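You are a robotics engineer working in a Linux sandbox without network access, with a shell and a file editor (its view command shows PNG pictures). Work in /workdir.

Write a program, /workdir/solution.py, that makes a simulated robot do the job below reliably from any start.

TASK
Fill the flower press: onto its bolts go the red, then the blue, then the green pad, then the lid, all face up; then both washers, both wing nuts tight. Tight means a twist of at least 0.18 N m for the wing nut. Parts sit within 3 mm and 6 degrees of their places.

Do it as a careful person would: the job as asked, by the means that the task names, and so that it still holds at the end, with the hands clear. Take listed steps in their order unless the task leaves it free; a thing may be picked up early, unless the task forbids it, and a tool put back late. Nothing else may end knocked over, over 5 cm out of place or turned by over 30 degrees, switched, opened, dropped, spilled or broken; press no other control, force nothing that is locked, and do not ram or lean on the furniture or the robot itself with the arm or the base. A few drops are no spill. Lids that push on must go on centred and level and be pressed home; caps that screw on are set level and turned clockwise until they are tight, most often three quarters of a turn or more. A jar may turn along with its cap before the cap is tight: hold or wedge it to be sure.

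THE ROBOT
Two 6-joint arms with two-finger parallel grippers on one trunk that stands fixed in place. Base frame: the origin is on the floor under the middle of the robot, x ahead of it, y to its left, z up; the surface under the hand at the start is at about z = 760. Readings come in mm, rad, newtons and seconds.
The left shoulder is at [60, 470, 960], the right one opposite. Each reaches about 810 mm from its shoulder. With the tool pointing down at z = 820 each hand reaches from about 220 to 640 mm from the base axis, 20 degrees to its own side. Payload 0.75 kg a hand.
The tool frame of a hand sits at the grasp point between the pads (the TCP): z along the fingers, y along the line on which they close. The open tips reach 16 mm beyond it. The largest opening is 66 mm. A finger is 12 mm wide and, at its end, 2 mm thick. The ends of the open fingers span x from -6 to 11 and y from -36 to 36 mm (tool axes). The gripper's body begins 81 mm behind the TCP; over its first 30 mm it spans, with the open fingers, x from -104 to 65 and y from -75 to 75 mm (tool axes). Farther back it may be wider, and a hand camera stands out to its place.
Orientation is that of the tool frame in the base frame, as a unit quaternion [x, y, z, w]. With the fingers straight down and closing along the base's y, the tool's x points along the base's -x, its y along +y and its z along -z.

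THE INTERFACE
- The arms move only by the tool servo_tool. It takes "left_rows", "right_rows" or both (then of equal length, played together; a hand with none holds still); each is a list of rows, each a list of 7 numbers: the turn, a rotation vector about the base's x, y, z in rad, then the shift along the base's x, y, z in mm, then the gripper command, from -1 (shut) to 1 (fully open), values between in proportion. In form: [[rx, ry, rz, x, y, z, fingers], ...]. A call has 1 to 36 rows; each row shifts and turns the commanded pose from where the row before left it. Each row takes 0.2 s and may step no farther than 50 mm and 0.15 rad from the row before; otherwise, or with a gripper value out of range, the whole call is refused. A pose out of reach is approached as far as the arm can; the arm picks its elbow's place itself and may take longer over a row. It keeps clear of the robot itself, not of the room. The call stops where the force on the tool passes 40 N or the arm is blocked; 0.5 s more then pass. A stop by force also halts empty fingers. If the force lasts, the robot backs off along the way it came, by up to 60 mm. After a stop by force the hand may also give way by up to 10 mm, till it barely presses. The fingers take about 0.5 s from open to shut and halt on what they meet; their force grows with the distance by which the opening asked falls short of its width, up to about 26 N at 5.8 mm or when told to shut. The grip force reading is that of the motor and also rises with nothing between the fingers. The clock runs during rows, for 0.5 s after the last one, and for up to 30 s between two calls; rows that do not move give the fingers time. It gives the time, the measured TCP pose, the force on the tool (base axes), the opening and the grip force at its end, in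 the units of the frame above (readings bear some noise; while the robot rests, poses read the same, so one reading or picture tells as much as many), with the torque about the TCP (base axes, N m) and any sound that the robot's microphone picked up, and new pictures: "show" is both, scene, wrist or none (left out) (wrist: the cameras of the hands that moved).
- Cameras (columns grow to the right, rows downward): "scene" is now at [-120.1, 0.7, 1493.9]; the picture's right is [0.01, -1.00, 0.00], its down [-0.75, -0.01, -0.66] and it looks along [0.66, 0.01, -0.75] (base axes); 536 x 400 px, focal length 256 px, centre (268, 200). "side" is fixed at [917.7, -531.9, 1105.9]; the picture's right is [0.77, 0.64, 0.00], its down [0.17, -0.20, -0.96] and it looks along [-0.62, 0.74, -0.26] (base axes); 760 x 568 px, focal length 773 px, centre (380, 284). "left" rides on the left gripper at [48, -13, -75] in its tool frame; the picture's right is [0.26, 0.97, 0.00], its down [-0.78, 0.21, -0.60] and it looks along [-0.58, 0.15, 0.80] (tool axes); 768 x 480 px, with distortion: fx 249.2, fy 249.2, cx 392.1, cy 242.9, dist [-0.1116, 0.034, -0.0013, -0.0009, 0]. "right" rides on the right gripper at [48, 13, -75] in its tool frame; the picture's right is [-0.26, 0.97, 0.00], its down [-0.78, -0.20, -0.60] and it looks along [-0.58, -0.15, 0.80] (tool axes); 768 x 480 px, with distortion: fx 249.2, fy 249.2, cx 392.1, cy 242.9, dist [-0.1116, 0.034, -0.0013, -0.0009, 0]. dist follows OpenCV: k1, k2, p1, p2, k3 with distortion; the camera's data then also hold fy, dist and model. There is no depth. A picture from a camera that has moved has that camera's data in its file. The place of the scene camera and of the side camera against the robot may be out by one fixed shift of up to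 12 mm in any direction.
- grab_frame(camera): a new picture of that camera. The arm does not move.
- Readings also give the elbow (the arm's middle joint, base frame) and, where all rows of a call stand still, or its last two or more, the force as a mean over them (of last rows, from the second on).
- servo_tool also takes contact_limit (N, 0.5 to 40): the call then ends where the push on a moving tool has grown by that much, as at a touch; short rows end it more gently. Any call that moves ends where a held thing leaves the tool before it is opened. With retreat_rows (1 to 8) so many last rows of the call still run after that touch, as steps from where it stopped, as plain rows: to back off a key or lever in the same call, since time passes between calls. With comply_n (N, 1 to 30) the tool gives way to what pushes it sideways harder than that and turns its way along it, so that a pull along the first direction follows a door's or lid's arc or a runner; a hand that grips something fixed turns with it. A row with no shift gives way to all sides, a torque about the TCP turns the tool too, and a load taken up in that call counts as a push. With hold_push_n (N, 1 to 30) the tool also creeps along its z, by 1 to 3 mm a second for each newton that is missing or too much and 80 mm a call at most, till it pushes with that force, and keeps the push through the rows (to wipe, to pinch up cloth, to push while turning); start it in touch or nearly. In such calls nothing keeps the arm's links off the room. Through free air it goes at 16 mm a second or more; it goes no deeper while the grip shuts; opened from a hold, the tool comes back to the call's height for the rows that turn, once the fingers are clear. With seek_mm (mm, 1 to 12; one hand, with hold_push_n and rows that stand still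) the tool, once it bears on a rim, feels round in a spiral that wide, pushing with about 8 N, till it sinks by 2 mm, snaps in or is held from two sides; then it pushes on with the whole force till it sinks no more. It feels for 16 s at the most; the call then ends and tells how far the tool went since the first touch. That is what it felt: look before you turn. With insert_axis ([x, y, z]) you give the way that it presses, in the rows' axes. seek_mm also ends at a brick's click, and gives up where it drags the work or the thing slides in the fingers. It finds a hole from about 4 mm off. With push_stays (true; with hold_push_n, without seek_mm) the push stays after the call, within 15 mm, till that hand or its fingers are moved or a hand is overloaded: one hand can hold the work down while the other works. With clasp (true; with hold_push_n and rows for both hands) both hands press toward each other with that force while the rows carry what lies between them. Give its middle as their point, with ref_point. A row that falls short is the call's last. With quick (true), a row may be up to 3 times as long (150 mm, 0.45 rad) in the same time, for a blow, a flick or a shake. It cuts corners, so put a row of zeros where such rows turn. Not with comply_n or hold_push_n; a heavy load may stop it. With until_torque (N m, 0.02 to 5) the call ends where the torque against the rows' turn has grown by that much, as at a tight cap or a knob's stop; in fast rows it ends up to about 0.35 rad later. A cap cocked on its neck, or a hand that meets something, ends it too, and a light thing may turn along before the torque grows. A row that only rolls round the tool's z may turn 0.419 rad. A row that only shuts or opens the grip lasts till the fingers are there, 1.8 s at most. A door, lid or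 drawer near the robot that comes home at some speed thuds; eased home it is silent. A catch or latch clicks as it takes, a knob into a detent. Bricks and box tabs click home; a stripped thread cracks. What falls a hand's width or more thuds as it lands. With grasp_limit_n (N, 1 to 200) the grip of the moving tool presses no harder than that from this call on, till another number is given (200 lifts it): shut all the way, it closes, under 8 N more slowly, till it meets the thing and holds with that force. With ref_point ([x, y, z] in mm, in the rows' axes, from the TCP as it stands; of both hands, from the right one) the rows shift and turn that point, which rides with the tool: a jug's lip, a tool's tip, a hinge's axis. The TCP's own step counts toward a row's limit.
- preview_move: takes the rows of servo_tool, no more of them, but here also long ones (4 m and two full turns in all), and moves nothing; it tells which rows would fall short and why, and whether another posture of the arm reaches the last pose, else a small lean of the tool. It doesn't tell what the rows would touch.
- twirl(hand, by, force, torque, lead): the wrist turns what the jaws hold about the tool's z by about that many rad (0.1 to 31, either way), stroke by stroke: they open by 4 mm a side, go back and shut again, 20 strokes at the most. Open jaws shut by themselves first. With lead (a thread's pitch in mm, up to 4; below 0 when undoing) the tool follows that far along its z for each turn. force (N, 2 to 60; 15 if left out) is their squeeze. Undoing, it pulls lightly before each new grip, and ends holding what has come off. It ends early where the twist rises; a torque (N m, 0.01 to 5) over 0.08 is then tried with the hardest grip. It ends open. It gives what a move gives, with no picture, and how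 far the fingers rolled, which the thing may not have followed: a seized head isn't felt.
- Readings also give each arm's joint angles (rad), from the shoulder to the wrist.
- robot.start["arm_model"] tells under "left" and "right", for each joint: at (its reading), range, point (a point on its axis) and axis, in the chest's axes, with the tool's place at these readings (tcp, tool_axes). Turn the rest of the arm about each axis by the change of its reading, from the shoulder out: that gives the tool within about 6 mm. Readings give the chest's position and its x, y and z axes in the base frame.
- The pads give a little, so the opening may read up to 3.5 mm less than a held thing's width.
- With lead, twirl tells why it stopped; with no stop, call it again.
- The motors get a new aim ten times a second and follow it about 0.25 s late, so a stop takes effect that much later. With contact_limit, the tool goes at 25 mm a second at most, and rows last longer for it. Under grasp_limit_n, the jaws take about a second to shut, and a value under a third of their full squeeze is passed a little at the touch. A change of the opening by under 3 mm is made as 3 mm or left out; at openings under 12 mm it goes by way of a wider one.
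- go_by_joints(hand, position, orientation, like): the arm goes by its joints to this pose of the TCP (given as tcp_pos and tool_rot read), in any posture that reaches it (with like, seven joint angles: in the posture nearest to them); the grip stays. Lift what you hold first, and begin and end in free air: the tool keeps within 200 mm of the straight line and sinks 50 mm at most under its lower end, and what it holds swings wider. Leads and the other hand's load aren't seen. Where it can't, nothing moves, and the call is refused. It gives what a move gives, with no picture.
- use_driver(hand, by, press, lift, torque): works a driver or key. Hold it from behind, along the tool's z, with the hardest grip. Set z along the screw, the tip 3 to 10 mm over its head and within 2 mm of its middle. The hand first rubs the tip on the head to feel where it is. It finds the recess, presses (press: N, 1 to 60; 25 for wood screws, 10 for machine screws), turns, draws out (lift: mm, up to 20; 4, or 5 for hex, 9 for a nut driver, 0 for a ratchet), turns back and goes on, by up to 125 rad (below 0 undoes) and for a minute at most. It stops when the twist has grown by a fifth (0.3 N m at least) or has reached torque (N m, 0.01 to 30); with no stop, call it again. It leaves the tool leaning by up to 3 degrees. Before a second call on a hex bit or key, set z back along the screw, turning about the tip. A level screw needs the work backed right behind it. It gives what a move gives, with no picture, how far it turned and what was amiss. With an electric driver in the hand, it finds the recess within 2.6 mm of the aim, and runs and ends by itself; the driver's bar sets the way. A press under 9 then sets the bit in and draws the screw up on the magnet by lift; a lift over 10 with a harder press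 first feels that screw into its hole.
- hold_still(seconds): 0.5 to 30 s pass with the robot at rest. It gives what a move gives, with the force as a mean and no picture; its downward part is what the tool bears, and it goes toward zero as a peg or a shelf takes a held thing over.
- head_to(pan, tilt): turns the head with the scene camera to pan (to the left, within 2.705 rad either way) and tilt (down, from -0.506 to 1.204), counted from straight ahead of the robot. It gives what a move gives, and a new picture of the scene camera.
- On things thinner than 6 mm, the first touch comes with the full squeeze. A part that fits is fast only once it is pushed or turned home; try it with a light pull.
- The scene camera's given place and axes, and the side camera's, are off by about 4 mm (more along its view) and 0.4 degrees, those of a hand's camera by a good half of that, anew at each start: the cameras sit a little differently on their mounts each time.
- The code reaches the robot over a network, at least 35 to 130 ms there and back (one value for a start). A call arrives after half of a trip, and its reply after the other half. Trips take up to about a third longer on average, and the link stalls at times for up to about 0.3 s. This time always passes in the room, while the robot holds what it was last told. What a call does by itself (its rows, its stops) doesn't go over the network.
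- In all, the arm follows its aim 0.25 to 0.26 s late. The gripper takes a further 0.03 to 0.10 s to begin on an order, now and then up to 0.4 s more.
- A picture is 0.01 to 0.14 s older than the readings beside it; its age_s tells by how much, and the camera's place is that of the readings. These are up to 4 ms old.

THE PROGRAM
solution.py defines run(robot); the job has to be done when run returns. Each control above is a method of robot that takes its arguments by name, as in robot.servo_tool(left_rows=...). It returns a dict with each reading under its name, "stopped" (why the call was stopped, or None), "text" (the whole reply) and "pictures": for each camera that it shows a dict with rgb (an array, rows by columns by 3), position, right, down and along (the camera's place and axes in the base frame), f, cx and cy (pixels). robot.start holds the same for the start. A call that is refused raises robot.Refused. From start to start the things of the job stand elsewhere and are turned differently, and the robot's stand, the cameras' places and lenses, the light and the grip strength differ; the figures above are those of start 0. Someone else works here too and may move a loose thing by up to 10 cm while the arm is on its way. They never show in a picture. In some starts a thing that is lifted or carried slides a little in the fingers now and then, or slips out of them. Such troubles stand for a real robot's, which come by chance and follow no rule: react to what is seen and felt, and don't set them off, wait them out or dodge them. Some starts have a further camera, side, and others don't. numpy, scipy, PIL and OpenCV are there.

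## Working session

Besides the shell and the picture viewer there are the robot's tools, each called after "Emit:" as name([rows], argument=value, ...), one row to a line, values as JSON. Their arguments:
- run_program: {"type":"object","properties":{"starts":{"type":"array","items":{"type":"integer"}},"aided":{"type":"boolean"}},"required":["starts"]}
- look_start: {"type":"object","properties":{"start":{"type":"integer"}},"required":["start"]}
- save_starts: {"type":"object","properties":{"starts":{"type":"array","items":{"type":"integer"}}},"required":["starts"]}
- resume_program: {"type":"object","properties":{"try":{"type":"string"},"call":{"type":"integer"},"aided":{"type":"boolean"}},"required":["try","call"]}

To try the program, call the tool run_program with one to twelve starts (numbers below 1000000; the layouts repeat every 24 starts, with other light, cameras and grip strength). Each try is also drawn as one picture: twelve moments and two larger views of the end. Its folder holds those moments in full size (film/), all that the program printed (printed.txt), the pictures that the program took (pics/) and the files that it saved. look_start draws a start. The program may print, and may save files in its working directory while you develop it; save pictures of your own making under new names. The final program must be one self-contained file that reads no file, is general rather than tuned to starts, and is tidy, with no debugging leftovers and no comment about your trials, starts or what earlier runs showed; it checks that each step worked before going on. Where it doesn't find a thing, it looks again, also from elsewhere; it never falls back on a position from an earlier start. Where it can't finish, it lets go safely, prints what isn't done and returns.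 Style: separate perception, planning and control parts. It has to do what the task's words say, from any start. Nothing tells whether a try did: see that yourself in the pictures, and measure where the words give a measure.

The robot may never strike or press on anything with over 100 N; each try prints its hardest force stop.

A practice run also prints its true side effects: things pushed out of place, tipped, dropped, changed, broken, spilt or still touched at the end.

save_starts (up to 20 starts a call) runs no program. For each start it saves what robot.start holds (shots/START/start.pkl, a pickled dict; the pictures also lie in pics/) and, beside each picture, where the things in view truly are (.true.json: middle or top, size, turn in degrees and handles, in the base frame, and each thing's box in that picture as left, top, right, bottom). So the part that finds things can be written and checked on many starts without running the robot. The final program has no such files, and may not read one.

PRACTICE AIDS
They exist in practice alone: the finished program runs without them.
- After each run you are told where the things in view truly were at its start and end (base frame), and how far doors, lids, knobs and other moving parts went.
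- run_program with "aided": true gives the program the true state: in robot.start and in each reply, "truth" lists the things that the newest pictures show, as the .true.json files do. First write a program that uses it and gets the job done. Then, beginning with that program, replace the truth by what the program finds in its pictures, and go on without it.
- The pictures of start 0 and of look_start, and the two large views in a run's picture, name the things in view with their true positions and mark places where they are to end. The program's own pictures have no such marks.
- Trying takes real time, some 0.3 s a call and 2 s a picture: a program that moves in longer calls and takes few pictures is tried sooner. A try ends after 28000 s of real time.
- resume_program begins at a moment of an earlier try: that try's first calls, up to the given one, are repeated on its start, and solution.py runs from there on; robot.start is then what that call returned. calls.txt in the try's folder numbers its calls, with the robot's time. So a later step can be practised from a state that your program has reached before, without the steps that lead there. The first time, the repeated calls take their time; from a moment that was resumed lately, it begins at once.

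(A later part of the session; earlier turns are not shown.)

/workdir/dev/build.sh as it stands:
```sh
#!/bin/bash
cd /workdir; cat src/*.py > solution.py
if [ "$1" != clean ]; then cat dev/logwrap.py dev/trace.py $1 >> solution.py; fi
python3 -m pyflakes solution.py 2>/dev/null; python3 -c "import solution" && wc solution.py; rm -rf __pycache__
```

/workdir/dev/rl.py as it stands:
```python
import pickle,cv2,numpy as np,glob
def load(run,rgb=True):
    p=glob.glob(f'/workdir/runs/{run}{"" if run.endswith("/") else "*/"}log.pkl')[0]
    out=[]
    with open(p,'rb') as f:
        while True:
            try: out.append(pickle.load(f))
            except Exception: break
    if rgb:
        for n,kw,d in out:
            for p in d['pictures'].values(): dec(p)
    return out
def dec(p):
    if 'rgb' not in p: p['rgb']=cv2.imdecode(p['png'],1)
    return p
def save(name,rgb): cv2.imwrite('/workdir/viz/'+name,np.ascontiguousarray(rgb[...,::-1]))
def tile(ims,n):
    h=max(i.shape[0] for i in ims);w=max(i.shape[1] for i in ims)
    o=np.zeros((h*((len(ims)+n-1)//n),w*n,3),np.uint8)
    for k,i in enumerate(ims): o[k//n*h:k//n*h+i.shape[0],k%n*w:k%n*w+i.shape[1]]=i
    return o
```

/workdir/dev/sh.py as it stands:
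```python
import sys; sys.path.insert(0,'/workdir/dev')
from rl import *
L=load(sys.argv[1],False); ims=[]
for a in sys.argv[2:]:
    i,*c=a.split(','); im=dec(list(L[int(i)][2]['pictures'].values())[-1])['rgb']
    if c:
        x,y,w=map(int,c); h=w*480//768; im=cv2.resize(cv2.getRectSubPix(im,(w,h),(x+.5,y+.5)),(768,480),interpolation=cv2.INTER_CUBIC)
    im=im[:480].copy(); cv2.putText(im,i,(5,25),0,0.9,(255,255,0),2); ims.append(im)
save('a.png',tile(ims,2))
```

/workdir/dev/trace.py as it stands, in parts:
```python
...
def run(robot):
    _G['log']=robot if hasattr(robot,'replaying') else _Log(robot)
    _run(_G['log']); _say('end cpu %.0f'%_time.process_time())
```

Emit:
run_program(starts=[0,4], aided=true)

```text
start 0: the program crashed; ended at 0 s after 0 calls; force stops 0; side effects: none; picture: runs/023_start0/film.png
truly, at the start (base frame, mm): flower press base middle [499.0, 78.0, 794.0], turned -88.0 degrees; poppy pad middle [334.0, -28.0, 777.0], turned -92.0 degrees; cornflower pad middle [419.0, 183.0, 777.0], turned -92.0 degrees; blotter pad middle [341.0, 186.0, 777.0], turned -92.0 degrees; flower press lid middle [412.0, -31.0, 779.0], turned -92.0 degrees; thick washer middle [511.0, 203.0, 763.0], turned 162.0 degrees; thick washer middle [487.0, -73.0, 763.0], turned 23.0 degrees; wing nut middle [626.0, 215.0, 766.0], turned 102.0 degrees; wing nut middle [445.0, -202.0, 766.0], turned 110.0 degrees; drying board middle [377.0, 77.0, 766.0], turned -92.0 degrees
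truly, at the end (base frame, mm): flower press base middle [499.0, 78.0, 794.0], turned -88.0 degrees; poppy pad middle [334.0, -28.0, 777.0], turned -92.0 degrees; cornflower pad middle [419.0, 183.0, 777.0], turned -92.0 degrees; blotter pad middle [341.0, 186.0, 777.0], turned -92.0 degrees; flower press lid middle [412.0, -31.0, 779.0], turned -92.0 degrees; thick washer middle [511.0, 203.0, 763.0], turned 162.0 degrees; thick washer middle [487.0, -73.0, 763.0], turned 23.0 degrees; wing nut middle [626.0, 215.0, 766.0], turned 102.0 degrees; wing nut middle [445.0, -202.0, 766.0], turned 110.0 degrees; drying board middle [377.0, 77.0, 766.0], turned -92.0 degrees
Traceback (most recent call last):
  File "solution.py", line 2464, in run
    _run(_G['log']); _say('end cpu %.0f'%_time.process_time())
    ~~~~^^^^^^^^^^^
  File "solution.py", line 2400, in run
    while steps and persist(robot, job.hands, *steps[0]):
                    ~~~~~~~^^^^^^^^^^^^^^^^^^^^^^^^^^^^^
  File "solution.py", line 2460, in persist
    _say('==',name,'cpu %.0f'%_time.process_time()); return _persist(robot,hands,name,step)
    ~~~~^^^^^^^^^^^^^^^^^^^^^^^^^^^^^^^^^^^^^^^^^^^
  File "solution.py", line 2430, in _say
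    def _say(*a): print('%4d %5.0f %s'%(_G['log'].n-1,_G['t'],' '*_G['d'])+' '.join(str(x) for x in a),flush=True)
                                        ~~~~~~~~~~~^~
TypeError: unsupported operand type(s) for -: 'function' and 'int'

start 4: the program crashed; ended at 0 s after 0 calls; force stops 0; side effects: none; picture: runs/023_start4/film.png
truly, at the start (base frame, mm): flower press base middle [471.0, 91.0, 794.0], turned -79.0 degrees; poppy pad middle [286.0, -11.0, 777.0], turned -88.0 degrees; cornflower pad middle [358.0, 205.0, 777.0], turned -88.0 degrees; blotter pad middle [280.0, 203.0, 777.0], turned -88.0 degrees; flower press lid middle [364.0, -9.0, 779.0], turned -88.0 degrees; thick washer middle [445.0, 247.0, 763.0], turned -139.0 degrees; thick washer middle [452.0, -32.0, 763.0], turned -74.0 degrees; wing nut middle [559.0, 172.0, 766.0], turned -142.0 degrees; wing nut middle [462.0, -87.0, 766.0], turned -73.0 degrees; drying board middle [322.0, 97.0, 766.0], turned -88.0 degrees; sketchbook cover middle [699.0, -240.0, 762.0], turned to 180.0 degrees (shut 0.0, open 180.0)
truly, at the end (base frame, mm): flower press base middle [471.0, 91.0, 794.0], turned -79.0 degrees; poppy pad middle [286.0, -11.0, 777.0], turned -88.0 degrees; cornflower pad middle [358.0, 205.0, 777.0], turned -88.0 degrees; blotter pad middle [280.0, 203.0, 777.0], turned -88.0 degrees; flower press lid middle [364.0, -9.0, 779.0], turned -88.0 degrees; thick washer middle [445.0, 247.0, 763.0], turned -139.0 degrees; thick washer middle [452.0, -32.0, 763.0], turned -74.0 degrees; wing nut middle [559.0, 172.0, 766.0], turned -142.0 degrees; wing nut middle [462.0, -87.0, 766.0], turned -73.0 degrees; drying board middle [322.0, 97.0, 766.0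], turned -88.0 degrees; sketchbook cover middle [699.0, -240.0, 762.0], turned to 180.0 degrees (shut 0.0, open 180.0)
truly, parts that move: sketchbook cover turns from 0 (shut) to 180 (open) degrees: 180 at the start, 180 to 180 on the way, 180 at the end
Traceback (most recent call last):
  File "solution.py", line 2464, in run
    _run(_G['log']); _say('end cpu %.0f'%_time.process_time())
    ~~~~^^^^^^^^^^^
  File "solution.py", line 2400, in run
    while steps and persist(robot, job.hands, *steps[0]):
                    ~~~~~~~^^^^^^^^^^^^^^^^^^^^^^^^^^^^^
  File "solution.py", line 2460, in persist
    _say('==',name,'cpu %.0f'%_time.process_time()); return _persist(robot,hands,name,step)
    ~~~~^^^^^^^^^^^^^^^^^^^^^^^^^^^^^^^^^^^^^^^^^^^
  File "solution.py", line 2430, in _say
    def _say(*a): print('%4d %5.0f %s'%(_G['log'].n-1,_G['t'],' '*_G['d'])+' '.join(str(x) for x in a),flush=True)
                                        ~~~~~~~~~~~^~
TypeError: unsupported operand type(s) for -: 'function' and 'int'
```

```bash
cd /workdir && sed -i "s/hasattr(robot,'replaying')/type(robot).__name__=='Playback'/" dev/trace.py && dev/build.sh
```

```text
  2464  14050 121769 solution.py
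```

Emit:
run_program(starts=[0,4], aided=true)

```text
start 0: the program crashed; ended at 1538 s after 769 calls; force stops 0; side effects: press base is still touched; press poppy is still touched; picture: runs/024_start0/film.png
truly, at the start (base frame, mm): flower press base middle [499.0, 78.0, 794.0], turned -88.0 degrees; poppy pad middle [334.0, -28.0, 777.0], turned -92.0 degrees; cornflower pad middle [419.0, 183.0, 777.0], turned -92.0 degrees; blotter pad middle [341.0, 186.0, 777.0], turned -92.0 degrees; flower press lid middle [412.0, -31.0, 779.0], turned -92.0 degrees; thick washer middle [511.0, 203.0, 763.0], turned 162.0 degrees; thick washer middle [487.0, -73.0, 763.0], turned 23.0 degrees; wing nut middle [626.0, 215.0, 766.0], turned 102.0 degrees; wing nut middle [445.0, -202.0, 766.0], turned 110.0 degrees; drying board middle [377.0, 77.0, 766.0], turned -92.0 degrees
truly, at the end (base frame, mm): flower press base middle [490.0, 40.0, 795.0], turned -88.0 degrees; poppy pad middle [490.0, 39.0, 779.0], turned -88.0 degrees; cornflower pad middle [489.0, 40.0, 788.0], turned 92.0 degrees; blotter pad middle [489.0, 40.0, 796.0], turned 92.0 degrees; flower press lid middle [490.0, 41.0, 807.0], turned -89.0 degrees; thick washer middle [488.0, 114.0, 817.0], turned -157.0 degrees; thick washer middle [492.0, -34.0, 816.0], turned -6.0 degrees; wing nut middle [488.0, 114.0, 834.0], turned 163.0 degrees; wing nut middle [492.0, -34.0, 829.0], turned -128.0 degrees; drying board middle [377.0, 77.0, 766.0], turned -92.0 degrees; large paper block middle [805.0, -65.0, 765.0], turned -87.0 degrees; sketchbook cover middle [749.0, -290.0, 762.0], turned to 180.0 degrees (shut 0.0, open 180.0); sketch block middle [825.0, 140.0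, 764.0], turned -95.0 degrees
truly, parts that move: sketchbook cover turns from 0 (shut) to 180 (open) degrees: 180 at the start, 180 to 180 on the way, 180 at the end; painted page turns from 0 (shut) to 180 (open) degrees: -0 at the start, -0 to -0 on the way, -0 at the end
75 n62 d[-0.22 -0.42  0.2   0.03  0.18  0.1 ]
 694  1394 _touch_down -> landing [ 1.47 -0.99] sunk -1.0 miss [-2.85  2.55 -0.97 -1.25 -1.71 -0.02] F[-2.9  3.4 -0.8]
 707  1415 _touch_down -> landing [ 1.04 -0.95] sunk -1.8 miss [-2.26  2.32 -1.79 -0.5  -0.48  0.03] F[-3.2  3.2  0.2]
 711  1423 _touch_down -> landing [ 0.22 -0.1 ] sunk 1.1 miss [-0.04  0.59  1.11 -0.02 -0.38  0.28] F[-4.6  2.5 -4.6]
 720  1438 _touch_down -> landing [ 0.34 -0.14] sunk 3.1 miss [-0.9  -0.05  3.15 -1.07 -1.17 -0.4 ] F[ 2.3 -1.8  3. ]
 722  1447 _turn -> False wrist -162 tq 0.06 twist -0.05 open 11.9 z 824.5 hub 825.7
 727  1457 _follow -> wing nut Nut 0.73 n69 d[-0.12  0.37  0.19 -0.28 -0.26  3.64]
 732  1467 shut_on -> False 18.8
Setback in 'tighten the left wing nut': the fingers missed the nut's hub
 739  1480 _follow -> press Press 0.85 n70 d[ 1.68  0.17 -0.06 -0.19  0.05 -0.74]
 739  1480 inspect wing nut [483.23 115.22 833.13]
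 750  1503 _accept -> wing nut True 0.60 (483.3 115.4 825.1 y163.8 t0.4)
 750  1503 pick right press (484.8 41.6 760.0 y91.6 t0.0) press c1.7 lean -30/-30 goal (481.8 42.9 760.1 y92.1 t0.3)
 755  1518  _follow -> press Press 0.83 n66 d[ 0.75  0.24  0.09 -0.17  0.13 -0.26]
 758  1521  _follow -> press Press None
 761  1524  _follow -> press Press 0.85 n59 d[ 0.4  -0.27 -0.6  -0.54 -0.18  0.09]
 764  1530  _lower_around -> miss [ 0.11  0.56  0.21  0.12 -0.13 -0.1 ]
 765  1532  shut_on -> True 49.6
 769  1538 hold_press -> (486.3 43.2 760.0 y91.8 t0.0)
Traceback (most recent call last):
  File "solution.py", line 2464, in run
    _run(_G['log']); _say('end cpu %.0f'%_time.process_time())
    ~~~~^^^^^^^^^^^
  File "solution.py", line 2400, in run
    while steps and persist(robot, job.hands, *steps[0]):
                    ~~~~~~~^^^^^^^^^^^^^^^^^^^^^^^^^^^^^
  File "solution.py", line 2460, in persist
    _say('==',name,'cpu %.0f'%_time.process_time()); return _persist(robot,hands,name,step)
                                                            ~~~~~~~~^^^^^^^^^^^^^^^^^^^^^^^
  File "solution.py", line 2389, in persist
    step()
    ~~~~^^
  File "solution.py", line 2357, in fasten
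    hands.return_to_nut(arm, nut, self.press.pose @ on_press)
    ^^^^^^^^^^^^^^^^^^^
AttributeError: 'Hands' object has no attribute 'return_to_nut'

start 4: the program ran to its end; ended at 1405 s after 741 calls; force stops 0; side effects: none; picture: runs/024_start4/film.png
truly, at the start (base frame, mm): flower press base middle [471.0, 91.0, 794.0], turned -79.0 degrees; poppy pad middle [286.0, -11.0, 777.0], turned -88.0 degrees; cornflower pad middle [358.0, 205.0, 777.0], turned -88.0 degrees; blotter pad middle [280.0, 203.0, 777.0], turned -88.0 degrees; flower press lid middle [364.0, -9.0, 779.0], turned -88.0 degrees; thick washer middle [445.0, 247.0, 763.0], turned -139.0 degrees; thick washer middle [452.0, -32.0, 763.0], turned -74.0 degrees; wing nut middle [559.0, 172.0, 766.0], turned -142.0 degrees; wing nut middle [462.0, -87.0, 766.0], turned -73.0 degrees; drying board middle [322.0, 97.0, 766.0], turned -88.0 degrees; sketchbook cover middle [699.0, -240.0, 762.0], turned to 180.0 degrees (shut 0.0, open 180.0)
truly, at the end (base frame, mm): flower press base middle [468.0, 91.0, 794.0], turned -80.0 degrees; poppy pad middle [468.0, 92.0, 778.0], turned -80.0 degrees; cornflower pad middle [468.0, 92.0, 787.0], turned 100.0 degrees; blotter pad middle [468.0, 91.0, 796.0], turned 100.0 degrees; flower press lid middle [468.0, 92.0, 807.0], turned -80.0 degrees; thick washer middle [455.0, 164.0, 816.0], turned -147.0 degrees; thick washer middle [482.0, 18.0, 816.0], turned -105.0 degrees; wing nut middle [455.0, 164.0, 829.0], turned -90.0 degrees; wing nut middle [481.0, 18.0, 829.0], turned -139.0 degrees; round brush middle [564.0, -475.0, 775.0], turned 90.0 degrees; drying board middle [322.0, 97.0, 766.0], turned -88.0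 degrees
truly, parts that move: sketchbook cover turns from 0 (shut) to 180 (open) degrees: 180 at the start, 180 to 180 on the way, 180 at the end; painted page turns from 0 (shut) to 180 (open) degrees: -0 at the start, -0 to -0 on the way, -0 at the end
 wing nut Nut 0.66 n72 d[ 0.08 -0.53  0.38  0.42 -0.12  0.82]
 609  1166 shut_on -> True 11.7
 610  1171 _turn -> False wrist -44 tq 0.03 twist 0.04 open 11.7 z 822.5 hub 823.2
 615  1180 _follow -> wing nut Nut 0.70 n68 d[-0.27  0.07 -0.33 -0.99 -0.27  0.52]
 616  1183 shut_on -> True 11.7
 617  1188 _turn -> False wrist -43 tq 0.05 twist 0.09 open 11.7 z 821.8 hub 822.6
 622  1198 _follow -> wing nut Nut 0.67 n72 d[-0.49 -0.68 -0.12 -0.08 -0.43  0.67]
 623  1200 shut_on -> True 11.7
 624  1205 _turn -> False wrist -43 tq 0.03 twist 0.05 open 11.7 z 821.5 hub 822.1
 629  1215 _follow -> wing nut Nut 0.68 n68 d[-0.25  0.69 -0.   -0.33 -0.14  1.51]
 634  1222 shut_on -> True 12.0
 635  1228 _turn -> False wrist -44 tq 0.03 twist 0.05 open 12.0 z 819.9 hub 821.6
 640  1238 _follow -> wing nut Nut 0.66 n69 d[-0.08  0.9   0.11  0.33 -0.27  0.72]
 643  1243 shut_on -> True 11.7
 651  1252 _turn -> False wrist -44 tq 0.05 twist 0.11 open 11.7 z 819.6 hub 821.1
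 656  1262 _follow -> wing nut Nut 0.72 n70 d[-0.05 -0.1  -0.1  -0.64 -0.18  0.92]
 658  1266 shut_on -> True 11.7
 666  1275 _turn -> False wrist -44 tq 0.06 twist 0.11 open 11.7 z 820.4 hub 820.6
 671  1284 _follow -> wing nut Nut 0.69 n63 d[ 0.23 -0.87 -0.13 -0.33 -0.6   1.02]
 673  1288 shut_on -> True 12.0
 681  1298 _turn -> False wrist -43 tq 0.09 twist 0.15 open 12.0 z 819.3 hub 820.0
 686  1307 _follow -> wing nut Nut 0.69 n61 d[-0.05  0.58 -0.04 -0.62 -0.34  2.09]
 691  1315 shut_on -> True 12.0
 699  1325 _turn -> False wrist -42 tq 0.31 twist 0.32 open 11.7 z 819.5 hub 820.0
 704  1334 _follow -> wing nut Nut 0.57 n57 d[-0.26 -0.81 -0.03 -0.08  0.03 11.08]
 709  1344 shut_on -> True 11.4
 711  1347 _turn -> True wrist 96 tq 0.55 twist 0.30 open 11.7 z 821.0 hub 820.0
 720  1360 _follow -> press Press 0.84 n70 d[ 0.57  1.52 -0.6  -0.01 -0.05 -0.67]
 720  1360 == slide the press back to its place cpu 50
 720  1360 pick left press (455.5 -6.4 760.0 y96.4 t0.0) press_grips c1.1 lean 20/20 goal (470.9 91.0 759.6 y100.5 t0.3)
 726  1377  _follow -> press Press 0.81 n117 d[ 0.29  1.02 -0.2  -0.08  0.55 -0.38]
 729  1380  _follow -> press Press 0.71 n101 d[ 0.57  0.09 -0.41 -0.07 -0.11 -0.27]
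 732  1385  _lower_around -> miss [-0.36  0.37 -0.09  0.09  0.16 -0.2 ]
 733  1387  shut_on -> True 49.5
 735  1393 hold_press -> (470.7 87.6 760.0 y99.9 t0.0)
 740  1400 _follow -> press Press 0.79 n118 d[ 0.44  0.45 -0.6  -0.03 -0.22 -0.28]
The press is filled and both wing nuts are tight.
 741  1405 end cpu 51
```

View /workdir/runs/024_start4/film.png

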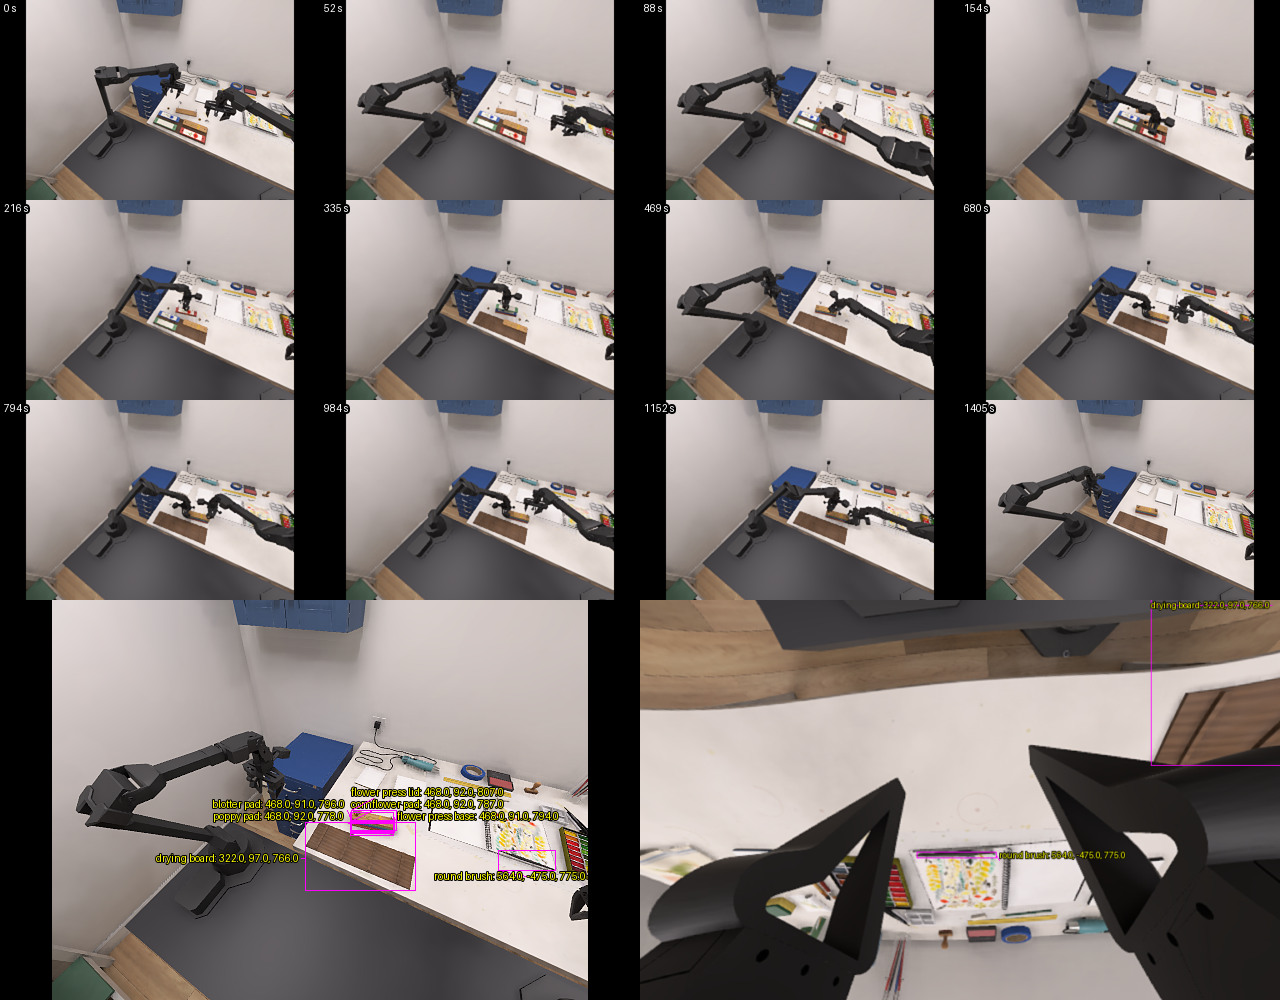

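```bash
cd /workdir && du -sh runs/024* && df -h . | tail -1 && grep -v "_follow\|held_pose\|_lower_around" runs/024_start0/printed.txt | cut -c1-170 | head -150
```

```text
124M	runs/024_start0
104M	runs/024_start4
/dev/vda        252G  3.2G   78G   4% /
   0     0 == find the parts cpu 0
   0     0 survey 0
  71   140  _accept -> lid True 0.80 (408.6 -28.1 772.9 y88.5 t0.1)
  71   140  _accept -> washer True 0.87 (506.1 206.7 760.0 y0.0 t0.0)
  71   140  _accept -> washer True 0.75 (483.3 -70.8 760.0 y-0.0 t0.0)
  71   140  _accept -> wing nut True 0.58 (433.5 -202.6 766.7 y108.7 t90.2)
  71   140  _accept -> wing nut True 0.63 (611.8 217.9 766.7 y102.6 t89.3)
  71   140 survey -> 
      press (494.3 81.4 760.1 y92.5 t0.1) True
      lid (408.6 -28.1 772.9 y88.5 t0.1) True
      red pad (330.3 -26.3 772.9 y88.5 t0.0) True
      blue pad (413.9 186.1 773.1 y88.5 t0.0) True
      green pad (335.8 188.0 772.9 y88.5 t0.0) True
      washer (506.1 206.7 760.0 y0.0 t0.0) True
      washer (483.3 -70.8 760.0 y-0.0 t0.0) True
      wing nut (433.5 -202.6 766.7 y108.7 t90.2) True
      wing nut (611.8 217.9 766.7 y102.6 t89.3) True
      [-0.31 -0.19  0.14 -0.    1.62 -1.15] [-1.73  1.08 -0.87]
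      [-0.09 -0.54  0.12  1.62  1.06  1.14] [ 1.89 -1.38 -2.85]
  71   140 == put the red pad on cpu 24
  71   140 pick left red pad (330.3 -26.3 772.9 y88.5 t0.0) slab_grips c0.2 lean 15/15 goal (494.3 81.4 774.1 y92.5 t0.1)
  82   174  shut_on -> True 49.0
  89   186 absorb -> press REJECTED
  92   194 _touch_down -> landing [ 0.33 -0.12] sunk 7.0 miss [ 0.19 -0.68  7.04 -0.38 -0.18  0.1 ] F[-2.   2.9 -0.6]
  93   198 let_go (494.5 81.0 775.0 y92.4 t0.2)
  97   204 == put the blue pad on cpu 26
  97   204 pick left blue pad (413.9 186.1 773.1 y88.5 t0.1) slab_grips c0.3 lean 15/15 goal (494.0 81.5 783.1 y-87.5 t0.2)
 107   223  shut_on -> True 49.0
 118   250 _touch_down -> landing [0.02 0.35] sunk 6.9 miss [ 1.11 -1.54  6.91 -0.42 -0.41 -0.22] F[-0.3  1.1 -1.4]
 119   253 let_go (492.5 82.9 783.7 y-87.6 t0.3)
 123   259 == put the green pad on cpu 27
 123   259 pick left green pad (335.8 188.0 772.9 y88.5 t0.0) slab_grips c0.3 lean 15/15 goal (493.7 81.4 792.1 y-88.0 t0.2)
 133   278  shut_on -> True 49.0
 145   306 _touch_down -> landing [-0.03  0.6 ] sunk 9.0 miss [ 1.22 -1.75  9.04 -0.6  -0.63 -0.22] F[ 3.1 -1.8  0. ]
 147   310 let_go (492.1 83.3 792.6 y-87.9 t0.4)
 151   317 == put the lid on cpu 29
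 151   317 pick left lid (408.6 -28.1 772.9 y88.5 t0.1) slab_grips c0.3 lean 20/20 goal (493.0 81.8 801.1 y91.8 t0.2)
 163   335  shut_on -> True 49.3
 178   361 _touch_down -> landing [0.47 0.21] sunk 6.6 miss [ 1.07 -1.04  6.56 -0.28  0.15  0.2 ] F[ 0.8 -0.2 -1.2]
 179   364 let_go (492.4 83.2 802.4 y91.8 t0.4)
 183   370 == find both washers cpu 30
 183   370 == put the left washer on cpu 30
 183   370 pick left washer (506.1 206.7 760.0 y0.0 t0.0) upright_grips c0.1 lean 0/0 goal (490.7 156.0 813.1 y46.9 t0.2)
 199   394  shut_on -> True 17.7
 213   419 _touch_down -> landing [-0.19  0.02] sunk 5.8 miss [ 1.26 -0.43  5.78 -0.23 -0.48  0.03] F[ 0.7 -1.7 -0.7]
 214   421 let_go (489.1 157.1 813.7 y47.0 t0.3)
 218   427 == put the right washer on cpu 31
 218   427 pick right washer (483.3 -70.8 760.0 y-0.0 t0.0) upright_grips c1.1 lean 28/28 goal (495.6 8.7 813.2 y62.0 t0.2)
Setback in 'put the right washer on': the washer is no longer where it was
 232   453 inspect washer [483.34 -70.85 767.  ]
 242   471 _accept -> washer False 0.00 (483.3 -70.8 760.0 y-0.0 t0.0)
 242   471 _accept -> washer False 0.54 (490.6 -159.2 760.0 y0.0 t0.0)
 242   471 inspect washer [ 490. -153.  767.]
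 251   487 _accept -> washer True 0.85 (490.7 -158.7 760.0 y0.0 t0.0)
 251   487 pick right washer (490.7 -158.7 760.0 y0.0 t0.0) upright_grips c1.1 lean 28/28 goal (495.6 8.7 813.2 y-28.0 t0.2)
 264   509  shut_on -> True 17.7
 281   540 _touch_down -> landing [0.42 0.39] sunk 6.4 miss [ 1.15  1.29  6.43  0.22 -0.25  0.87] F[ 3.1  3.1 -0.1]
 282   542 let_go (495.5 7.5 814.1 y-28.9 t0.2)
 286   548 == find both wing nuts cpu 35
 286   548 == stand the left wing nut up cpu 35
 286   548 pick left wing nut (611.8 217.9 766.7 y102.6 t89.3) span_grips c8.8 lean 20/20 goal (542.3 238.8 766.5 y12.6 t89.3)
 299   574  shut_on -> True 32.8
 302   584 let_go (542.2 238.0 767.7 y12.6 t89.3)
 304   588 inspect wing nut [543.91 230.24 767.77]
 314   606 _accept -> wing nut True 0.53 (543.7 238.2 767.0 y14.8 t89.1)
 314   606 pick left wing nut (543.7 238.2 767.0 y14.8 t89.1) span_grips c4.9 lean -10/52 goal (515.8 231.1 763.0 y-30.0 t27.0)
 327   629  shut_on -> True 32.2
Setback in 'stand the left wing nut up': stopped in row 3 (left hand): the held thing left the tool; the commanded pose is now the measured one
 330   634 inspect wing nut [548.5  219.42 760.  ]
 340   651 _accept -> wing nut False 0.30 (551.0 247.7 766.5 y-111.8 t89.7)
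 340   651 _accept -> wing nut False 0.47 (537.2 248.0 770.3 y-152.1 t117.9)
 340   651 _accept -> wing nut False 0.28 (444.7 198.5 769.3 y94.6 t99.9)
 340   651 _accept -> wing nut False 0.38 (725.9 92.4 766.5 y159.6 t89.8)
 340   651 _accept -> wing nut False 0.37 (527.4 19.7 760.8 y73.0 t9.4)
 340   651 _accept -> wing nut False 0.00 None
 340   651 inspect wing nut [533.88 254.3  766.58]
 349   689 _accept -> wing nut True 0.51 (537.2 247.9 770.2 y-153.0 t118.4)
 349   689 pick left wing nut (537.2 247.9 770.2 y-153.0 t118.4) span_grips c5.6 lean -35/56 goal (505.0 231.6 763.0 y0.0 t27.0)
 369   735  shut_on -> False 0.0
Setback in 'stand the left wing nut up': the fingers missed the wing nut
 371   740 inspect wing nut [533.79 253.97 766.7 ]
 381   758 _accept -> wing nut True 0.50 (537.4 247.9 770.7 y-151.9 t116.9)
 381   758 pick left wing nut (537.4 247.9 770.7 y-151.9 t116.9) span_grips c5.3 lean -35/55 goal (535.0 234.6 763.0 y0.0 t27.0)
 401   796  shut_on -> True 32.5
 408   821 let_go (565.9 220.0 791.5 y6.1 t19.4)
 410   826 inspect wing nut [565.18 217.48 799.08]
 420   846 _accept -> wing nut True 0.59 (561.6 225.3 760.0 y33.9 t0.1)
 420   846 == stand the right wing nut up cpu 69
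 420   846 pick right wing nut (433.5 -202.6 766.7 y108.7 t90.2) span_grips c1.7 lean -25/46 goal (443.3 -203.3 762.1 y-150.0 t19.0)
 433   875  shut_on -> True 32.8
 436   886 let_go (441.2 -203.8 762.4 y-150.0 t18.8)
 438   891 inspect wing nut [ 439.98 -201.55  770.  ]
 448   908 _accept -> wing nut True 0.62 (441.9 -209.1 760.0 y30.5 t0.1)
 448   908 == tighten the right wing nut cpu 72
 448   908 pick left press (493.8 82.9 760.1 y92.1 t0.3) press c2.1 lean -30/-30 goal (481.8 -37.1 760.1 y88.5 t0.3)
 465   942  shut_on -> True 49.6
 467   949 hold_press -> (480.9 -40.4 760.0 y87.0 t0.0)
 467   949 pick right wing nut (441.9 -209.1 760.0 y30.5 t0.1) hub_grips c0.0 lean 0/0 goal (441.9 -209.1 760.0 y30.5 t0.1)
 481   971  shut_on -> True 11.9
 501  1008 _touch_down -> landing [ 0.74 -0.01] sunk -0.4 miss [-1.58 -0.11 -0.42  0.93 -0.36 -0.85] F[-2.2 -1.5 -0.1]
 514  1028 _touch_down -> landing [0.35 0.19] sunk 1.9 miss [-0.65 -0.03  1.93  0.43 -0.59 -0.62] F[-0.9 -0.6 -3.3]
 516  1037 _turn -> False wrist -160 tq 0.03 twist 0.19 open 11.9 z 827.2 hub 826.8
 523  1051 shut_on -> True 11.9
 524  1056 _turn -> False wrist -134 tq 0.07 twist 0.13 open 11.9 z 825.2 hub 825.1
 534  1074 shut_on -> True 11.9
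 535  1079 _turn -> False wrist -134 tq 0.02 twist 0.12 open 11.9 z 824.8 hub 824.8
 541  1092 shut_on -> True 11.9
 542  1097 _turn -> False wrist -134 tq 0.03 twist 0.12 open 11.9 z 824.4 hub 824.4
 550  1112 shut_on -> True 11.9
 551  1118 _turn -> False wrist -135 tq 0.01 twist 0.10 open 11.9 z 822.5 hub 823.8
 557  1131 shut_on -> True 11.9
 558  1136 _turn -> False wrist -134 tq 0.02 twist 0.13 open 11.9 z 821.9 hub 823.5
 564  1149 shut_on -> True 11.9
 565  1154 _turn -> False wrist -133 tq 0.04 twist 0.11 open 11.9 z 824.5 hub 823.0
 575  1172 shut_on -> True 11.9
 576  1177 _turn -> False wrist -134 tq 0.03 twist 0.16 open 11.9 z 822.2 hub 822.5
 585  1194 shut_on -> True 11.9
 586  1199 _turn -> False wrist -134 tq 0.00 twist 0.14 open 11.9 z 822.0 hub 822.1
 592  1212 shut_on -> True 11.9
 593  1217 _turn -> False wrist -133 tq 0.00 twist 0.14 open 11.9 z 821.8 hub 821.6
 599  1230 shut_on -> True 11.9
 607  1240 _turn -> False wrist -133 tq 0.06 twist 0.16 open 11.9 z 821.4 hub 821.2
 614  1253 shut_on -> True 11.9
 622  1263 _turn -> False wrist -133 tq 0.20 twist 0.25 open 11.3 z 820.8 hub 820.7
 629  1277 shut_on -> True 11.3
 632  1281 _turn -> True wrist -23 tq 0.39 twist 0.37 open 11.6 z 819.8 hub 820.3
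 641  1296 == tighten the left wing nut cpu 78
 641  1296 pick right press (480.0 -42.6 760.0 y86.2 t0.1) press c2.5 lean -30/-30 goal (481.8 42.9 760.1 y92.1 t0.3)
 654  1324  shut_on -> True 49.6
 656  1330 hold_press -> (485.1 42.0 760.0 y92.0 t0.0)
 656  1330 pick left wing nut (561.6 225.3 760.0 y33.9 t0.1) hub_grips c0.6 lean 0/0 goal (561.6 225.3 760.0 y33.9 t0.1)
 675  1360  shut_on -> True 11.9
 694  1394 _touch_down -> landing [ 1.47 -0.99] sunk -1.0 miss [-2.85  2.55 -0.97 -1.25 -1.71 -0.02] F[-2.9  3.4 -0.8]
 707  1415 _touch_down -> landing [ 1.04 -0.95] sunk -1.8 miss [-2.26  2.32 -1.79 -0.5  -0.48  0.03] F[-3.2  3.2  0.2]
 711  1423 _touch_down -> landing [ 0.22 -0.1 ] sunk 1.1 miss [-0.04  0.59  1.11 -0.02 -0.38  0.28] F[-4.6  2.5 -4.6]
 720  1438 _touch_down -> landing [ 0.34 -0.14] sunk 3.1 miss [-0.9  -0.05  3.15 -1.07 -1.17 -0.4 ] F[ 2.3 -1.8  3. ]
 722  1447 _turn -> False wrist -162 tq 0.06 twist -0.05 open 11.9 z 824.5 hub 825.7
 732  1467 shut_on -> False 18.8
Setback in 'tighten the left wing nut': the fingers missed the nut's hub
 739  1480 inspect wing nut [483.23 115.22 833.13]
 750  1503 _accept -> wing nut True 0.60 (483.3 115.4 825.1 y163.8 t0.4)
 750  1503 pick right press (484.8 41.6 760.0 y91.6 t0.0) press c1.7 lean -30/-30 goal (481.8 42.9 760.1 y92.1 t0.3)
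 765  1532  shut_on -> True 49.6
 769  1538 hold_press -> (486.3 43.2 760.0 y91.8 t0.0)
Traceback (most recent call last):
  File "solution.py", line 2464, in run
```

```bash
cd /workdir && ls -la --time-style=full-iso runs/024_start0 runs/024_start4 | cut -c24-120; ls runs/024_start0/pics | wc -l; for r in runs/011*; do stat -c '%y %w %n' $r/log.pkl | cut -c12-19,47-56,72-; done; ls -la --time-style=full-iso runs/024_start4/pics/*.png | awk '{print substr($7,1,8), $9}' | sed 's/runs.*pics.//' | awk 'NR%12==1' | tr '\n' ' '; head -20 runs/024_start0/calls.txt
```

```text
nt     4096 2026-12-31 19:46:50.203742312 +0000 .
nt     4096 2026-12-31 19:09:55.919648917 +0000 ..
nt    17800 1970-01-01 00:00:00.000000000 +0000 calls.txt
nt     4096 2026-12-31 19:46:50.147742310 +0000 film
nt  1220016 1970-01-01 00:00:00.000000000 +0000 film.png
nt 64986601 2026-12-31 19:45:55.314643601 +0000 log.pkl
nt    12288 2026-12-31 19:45:35.179754359 +0000 pics
nt    20585 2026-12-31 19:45:55.315739997 +0000 printed.txt
nt   121769 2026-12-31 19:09:55.119291300 +0000 solution.py



nt     4096 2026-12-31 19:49:10.547748232 +0000 .
nt     4096 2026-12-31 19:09:55.919648917 +0000 ..
nt    17091 1970-01-01 00:00:00.000000000 +0000 calls.txt
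nt     4096 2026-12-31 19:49:10.195748217 +0000 film
nt  1167984 1970-01-01 00:00:00.000000000 +0000 film.png
nt 54399310 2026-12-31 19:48:48.097001504 +0000 log.pkl
nt    12288 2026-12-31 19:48:45.688920292 +0000 pics
nt    18924 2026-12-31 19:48:48.097001504 +0000 printed.txt
nt   121769 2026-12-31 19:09:55.924959316 +0000 solution.py
252
14:11:09 14:08:35. runs/011_start1/log.pkl
14:11:00 14:08:37. runs/011_start12/log.pkl
14:10:40 14:08:02. runs/011_start13/log.pkl
14:10:45 14:08:02. runs/011_start15/log.pkl
14:11:24 14:09:07. runs/011_start16/log.pkl
14:11:30 14:09:12. runs/011_start18/log.pkl
14:11:05 14:08:39. runs/011_start2/log.pkl
14:11:20 14:08:57. runs/011_start20/log.pkl
14:10:56 14:08:22. runs/011_start22/log.pkl
14:10:21 14:07:56. runs/011_start3/log.pkl
14:10:34 14:08:00. runs/011_start5/log.pkl
14:11:19 14:09:09. runs/011_start8/log.pkl
00:00:00 000_left.png 00:00:00 040_right.png 00:00:00 088_left.png 00:00:00 184_left.png 00:00:00 267_left.png 00:00:00 347_left.png 00:00:00 425_right.png 00:00:00 585_left.png 00:00:00 674_left.png 1 0.9 s go_by_joints
2 2.0 s go_by_joints
3 6.3 s servo_tool
4 9.6 s servo_tool
5 10.7 s hold_still
6 10.8 s grab_frame
7 16.7 s servo_tool
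8 17.8 s hold_still
9 17.9 s grab_frame
10 22.3 s servo_tool
11 23.4 s hold_still
12 23.6 s grab_frame
13 27.2 s servo_tool
14 28.3 s hold_still
15 28.4 s grab_frame
16 32.3 s servo_tool
17 33.5 s hold_still
18 33.6 s grab_frame
19 37.3 s servo_tool
20 38.5 s hold_still
```

```bash
cd /workdir && awk '($1>=314 && $1<=331)||($1>=349 && $1<=410)||($1>=656&&$1<=740)' runs/024_start0/printed.txt | cut -c1-150; python3 dev/sh.py 024_start0/ 324 727 739 750 2>&1 | tail -1
```

```text
 314   606 _accept -> wing nut True 0.53 (543.7 238.2 767.0 y14.8 t89.1)
 314   606 pick left wing nut (543.7 238.2 767.0 y14.8 t89.1) span_grips c4.9 lean -10/52 goal (515.8 231.1 763.0 y-30.0 t27.0)
 319   617  _follow -> wing nut Nut 0.53 n44 d[ 0.34 -0.37 -0.29  0.61  0.14  0.11]
 322   620  _follow -> wing nut Nut 0.64 n53 d[-0.04  0.09 -0.72  0.22 -0.45 -0.07]
 326   626  _lower_around -> miss [-0.85  1.01 -0.74  0.4   0.18  0.01]
 327   629  shut_on -> True 32.2
 330   634 inspect wing nut [548.5  219.42 760.  ]
 349   689 _accept -> wing nut True 0.51 (537.2 247.9 770.2 y-153.0 t118.4)
 349   689 pick left wing nut (537.2 247.9 770.2 y-153.0 t118.4) span_grips c5.6 lean -35/56 goal (505.0 231.6 763.0 y0.0 t27.0)
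 354   705  _follow -> wing nut Nut 0.54 n43 d[ 0.02 -0.27  0.7   0.16  0.75  0.84]
 357   708  _follow -> wing nut Nut 0.48 n53 d[-0.11  0.38  0.34 -0.18  0.22  0.  ]
 368   733  _lower_around -> miss [ 0.16 -6.46  0.72 -2.61 -1.26 -1.86]
 369   735  shut_on -> False 0.0
 371   740 inspect wing nut [533.79 253.97 766.7 ]
 381   758 _accept -> wing nut True 0.50 (537.4 247.9 770.7 y-151.9 t116.9)
 381   758 pick left wing nut (537.4 247.9 770.7 y-151.9 t116.9) span_grips c5.3 lean -35/55 goal (535.0 234.6 763.0 y0.0 t27.0)
 386   771  _follow -> wing nut Nut 0.46 n42 d[-0.2  -0.08  0.35 -0.23 -0.04  0.63]
 389   774  _follow -> wing nut Nut 0.49 n52 d[-0.01 -0.41 -0.61  0.09 -0.66  1.07]
 400   794  _lower_around -> miss [ 1.62 -1.64  0.72 -1.48 -0.63 -0.96]
 401   796  shut_on -> True 32.5
 408   821 let_go (565.9 220.0 791.5 y6.1 t19.4)
 410   826 inspect wing nut [565.18 217.48 799.08]
 656  1330 hold_press -> (485.1 42.0 760.0 y92.0 t0.0)
 656  1330 pick left wing nut (561.6 225.3 760.0 y33.9 t0.1) hub_grips c0.6 lean 0/0 goal (561.6 225.3 760.0 y33.9 t0.1)
 661  1340  _follow -> wing nut Nut 0.56 n49 d[-0.21  0.16  0.08 -0.03 -0.04  0.06]
 664  1343  _follow -> wing nut Nut 0.52 n62 d[ 0.1  -0.18  0.4   0.07 -0.04 -0.11]
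 674  1358  _lower_around -> miss [0.26 0.11 0.27 0.1  0.2  0.3 ]
 675  1360  shut_on -> True 11.9
 679  1370 held_pose -> [-0.11  0.04 -0.27  0.1  -0.29  0.26] False
 679  1370 _follow -> press Press 0.87 n49 d[-0.58  0.64 -0.32  0.55 -0.08 -0.14]
 679  1370 _follow -> press Bolt 0.81 n66 d[-0.42 -1.05 -0.13  0.06  0.1   0.2 ]
 682  1374 held_pose -> [ 0.15  0.06  0.06 -0.28  0.94 -0.38] False
 682  1374 _follow -> press Press 0.87 n48 d[-0.76  1.01  0.79 -0.11  1.55 -0.52]
 682  1374 _follow -> press Bolt 0.75 n62 d[-0.22 -0.42  0.2   0.03  0.18  0.1 ]
 694  1394 _touch_down -> landing [ 1.47 -0.99] sunk -1.0 miss [-2.85  2.55 -0.97 -1.25 -1.71 -0.02] F[-2.9  3.4 -0.8]
 707  1415 _touch_down -> landing [ 1.04 -0.95] sunk -1.8 miss [-2.26  2.32 -1.79 -0.5  -0.48  0.03] F[-3.2  3.2  0.2]
 711  1423 _touch_down -> landing [ 0.22 -0.1 ] sunk 1.1 miss [-0.04  0.59  1.11 -0.02 -0.38  0.28] F[-4.6  2.5 -4.6]
 720  1438 _touch_down -> landing [ 0.34 -0.14] sunk 3.1 miss [-0.9  -0.05  3.15 -1.07 -1.17 -0.4 ] F[ 2.3 -1.8  3. ]
 722  1447 _turn -> False wrist -162 tq 0.06 twist -0.05 open 11.9 z 824.5 hub 825.7
 727  1457 _follow -> wing nut Nut 0.73 n69 d[-0.12  0.37  0.19 -0.28 -0.26  3.64]
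 732  1467 shut_on -> False 18.8
 739  1480 _follow -> press Press 0.85 n70 d[ 1.68  0.17 -0.06 -0.19  0.05 -0.74]
 739  1480 inspect wing nut [483.23 115.22 833.13]
IndexError: list index out of range
```

```bash
cd /workdir && python3 dev/sh.py 024_start0/ 322,390,240,400 357 682,390,240,300 727,390,240,300
```

```text
(no output)
```

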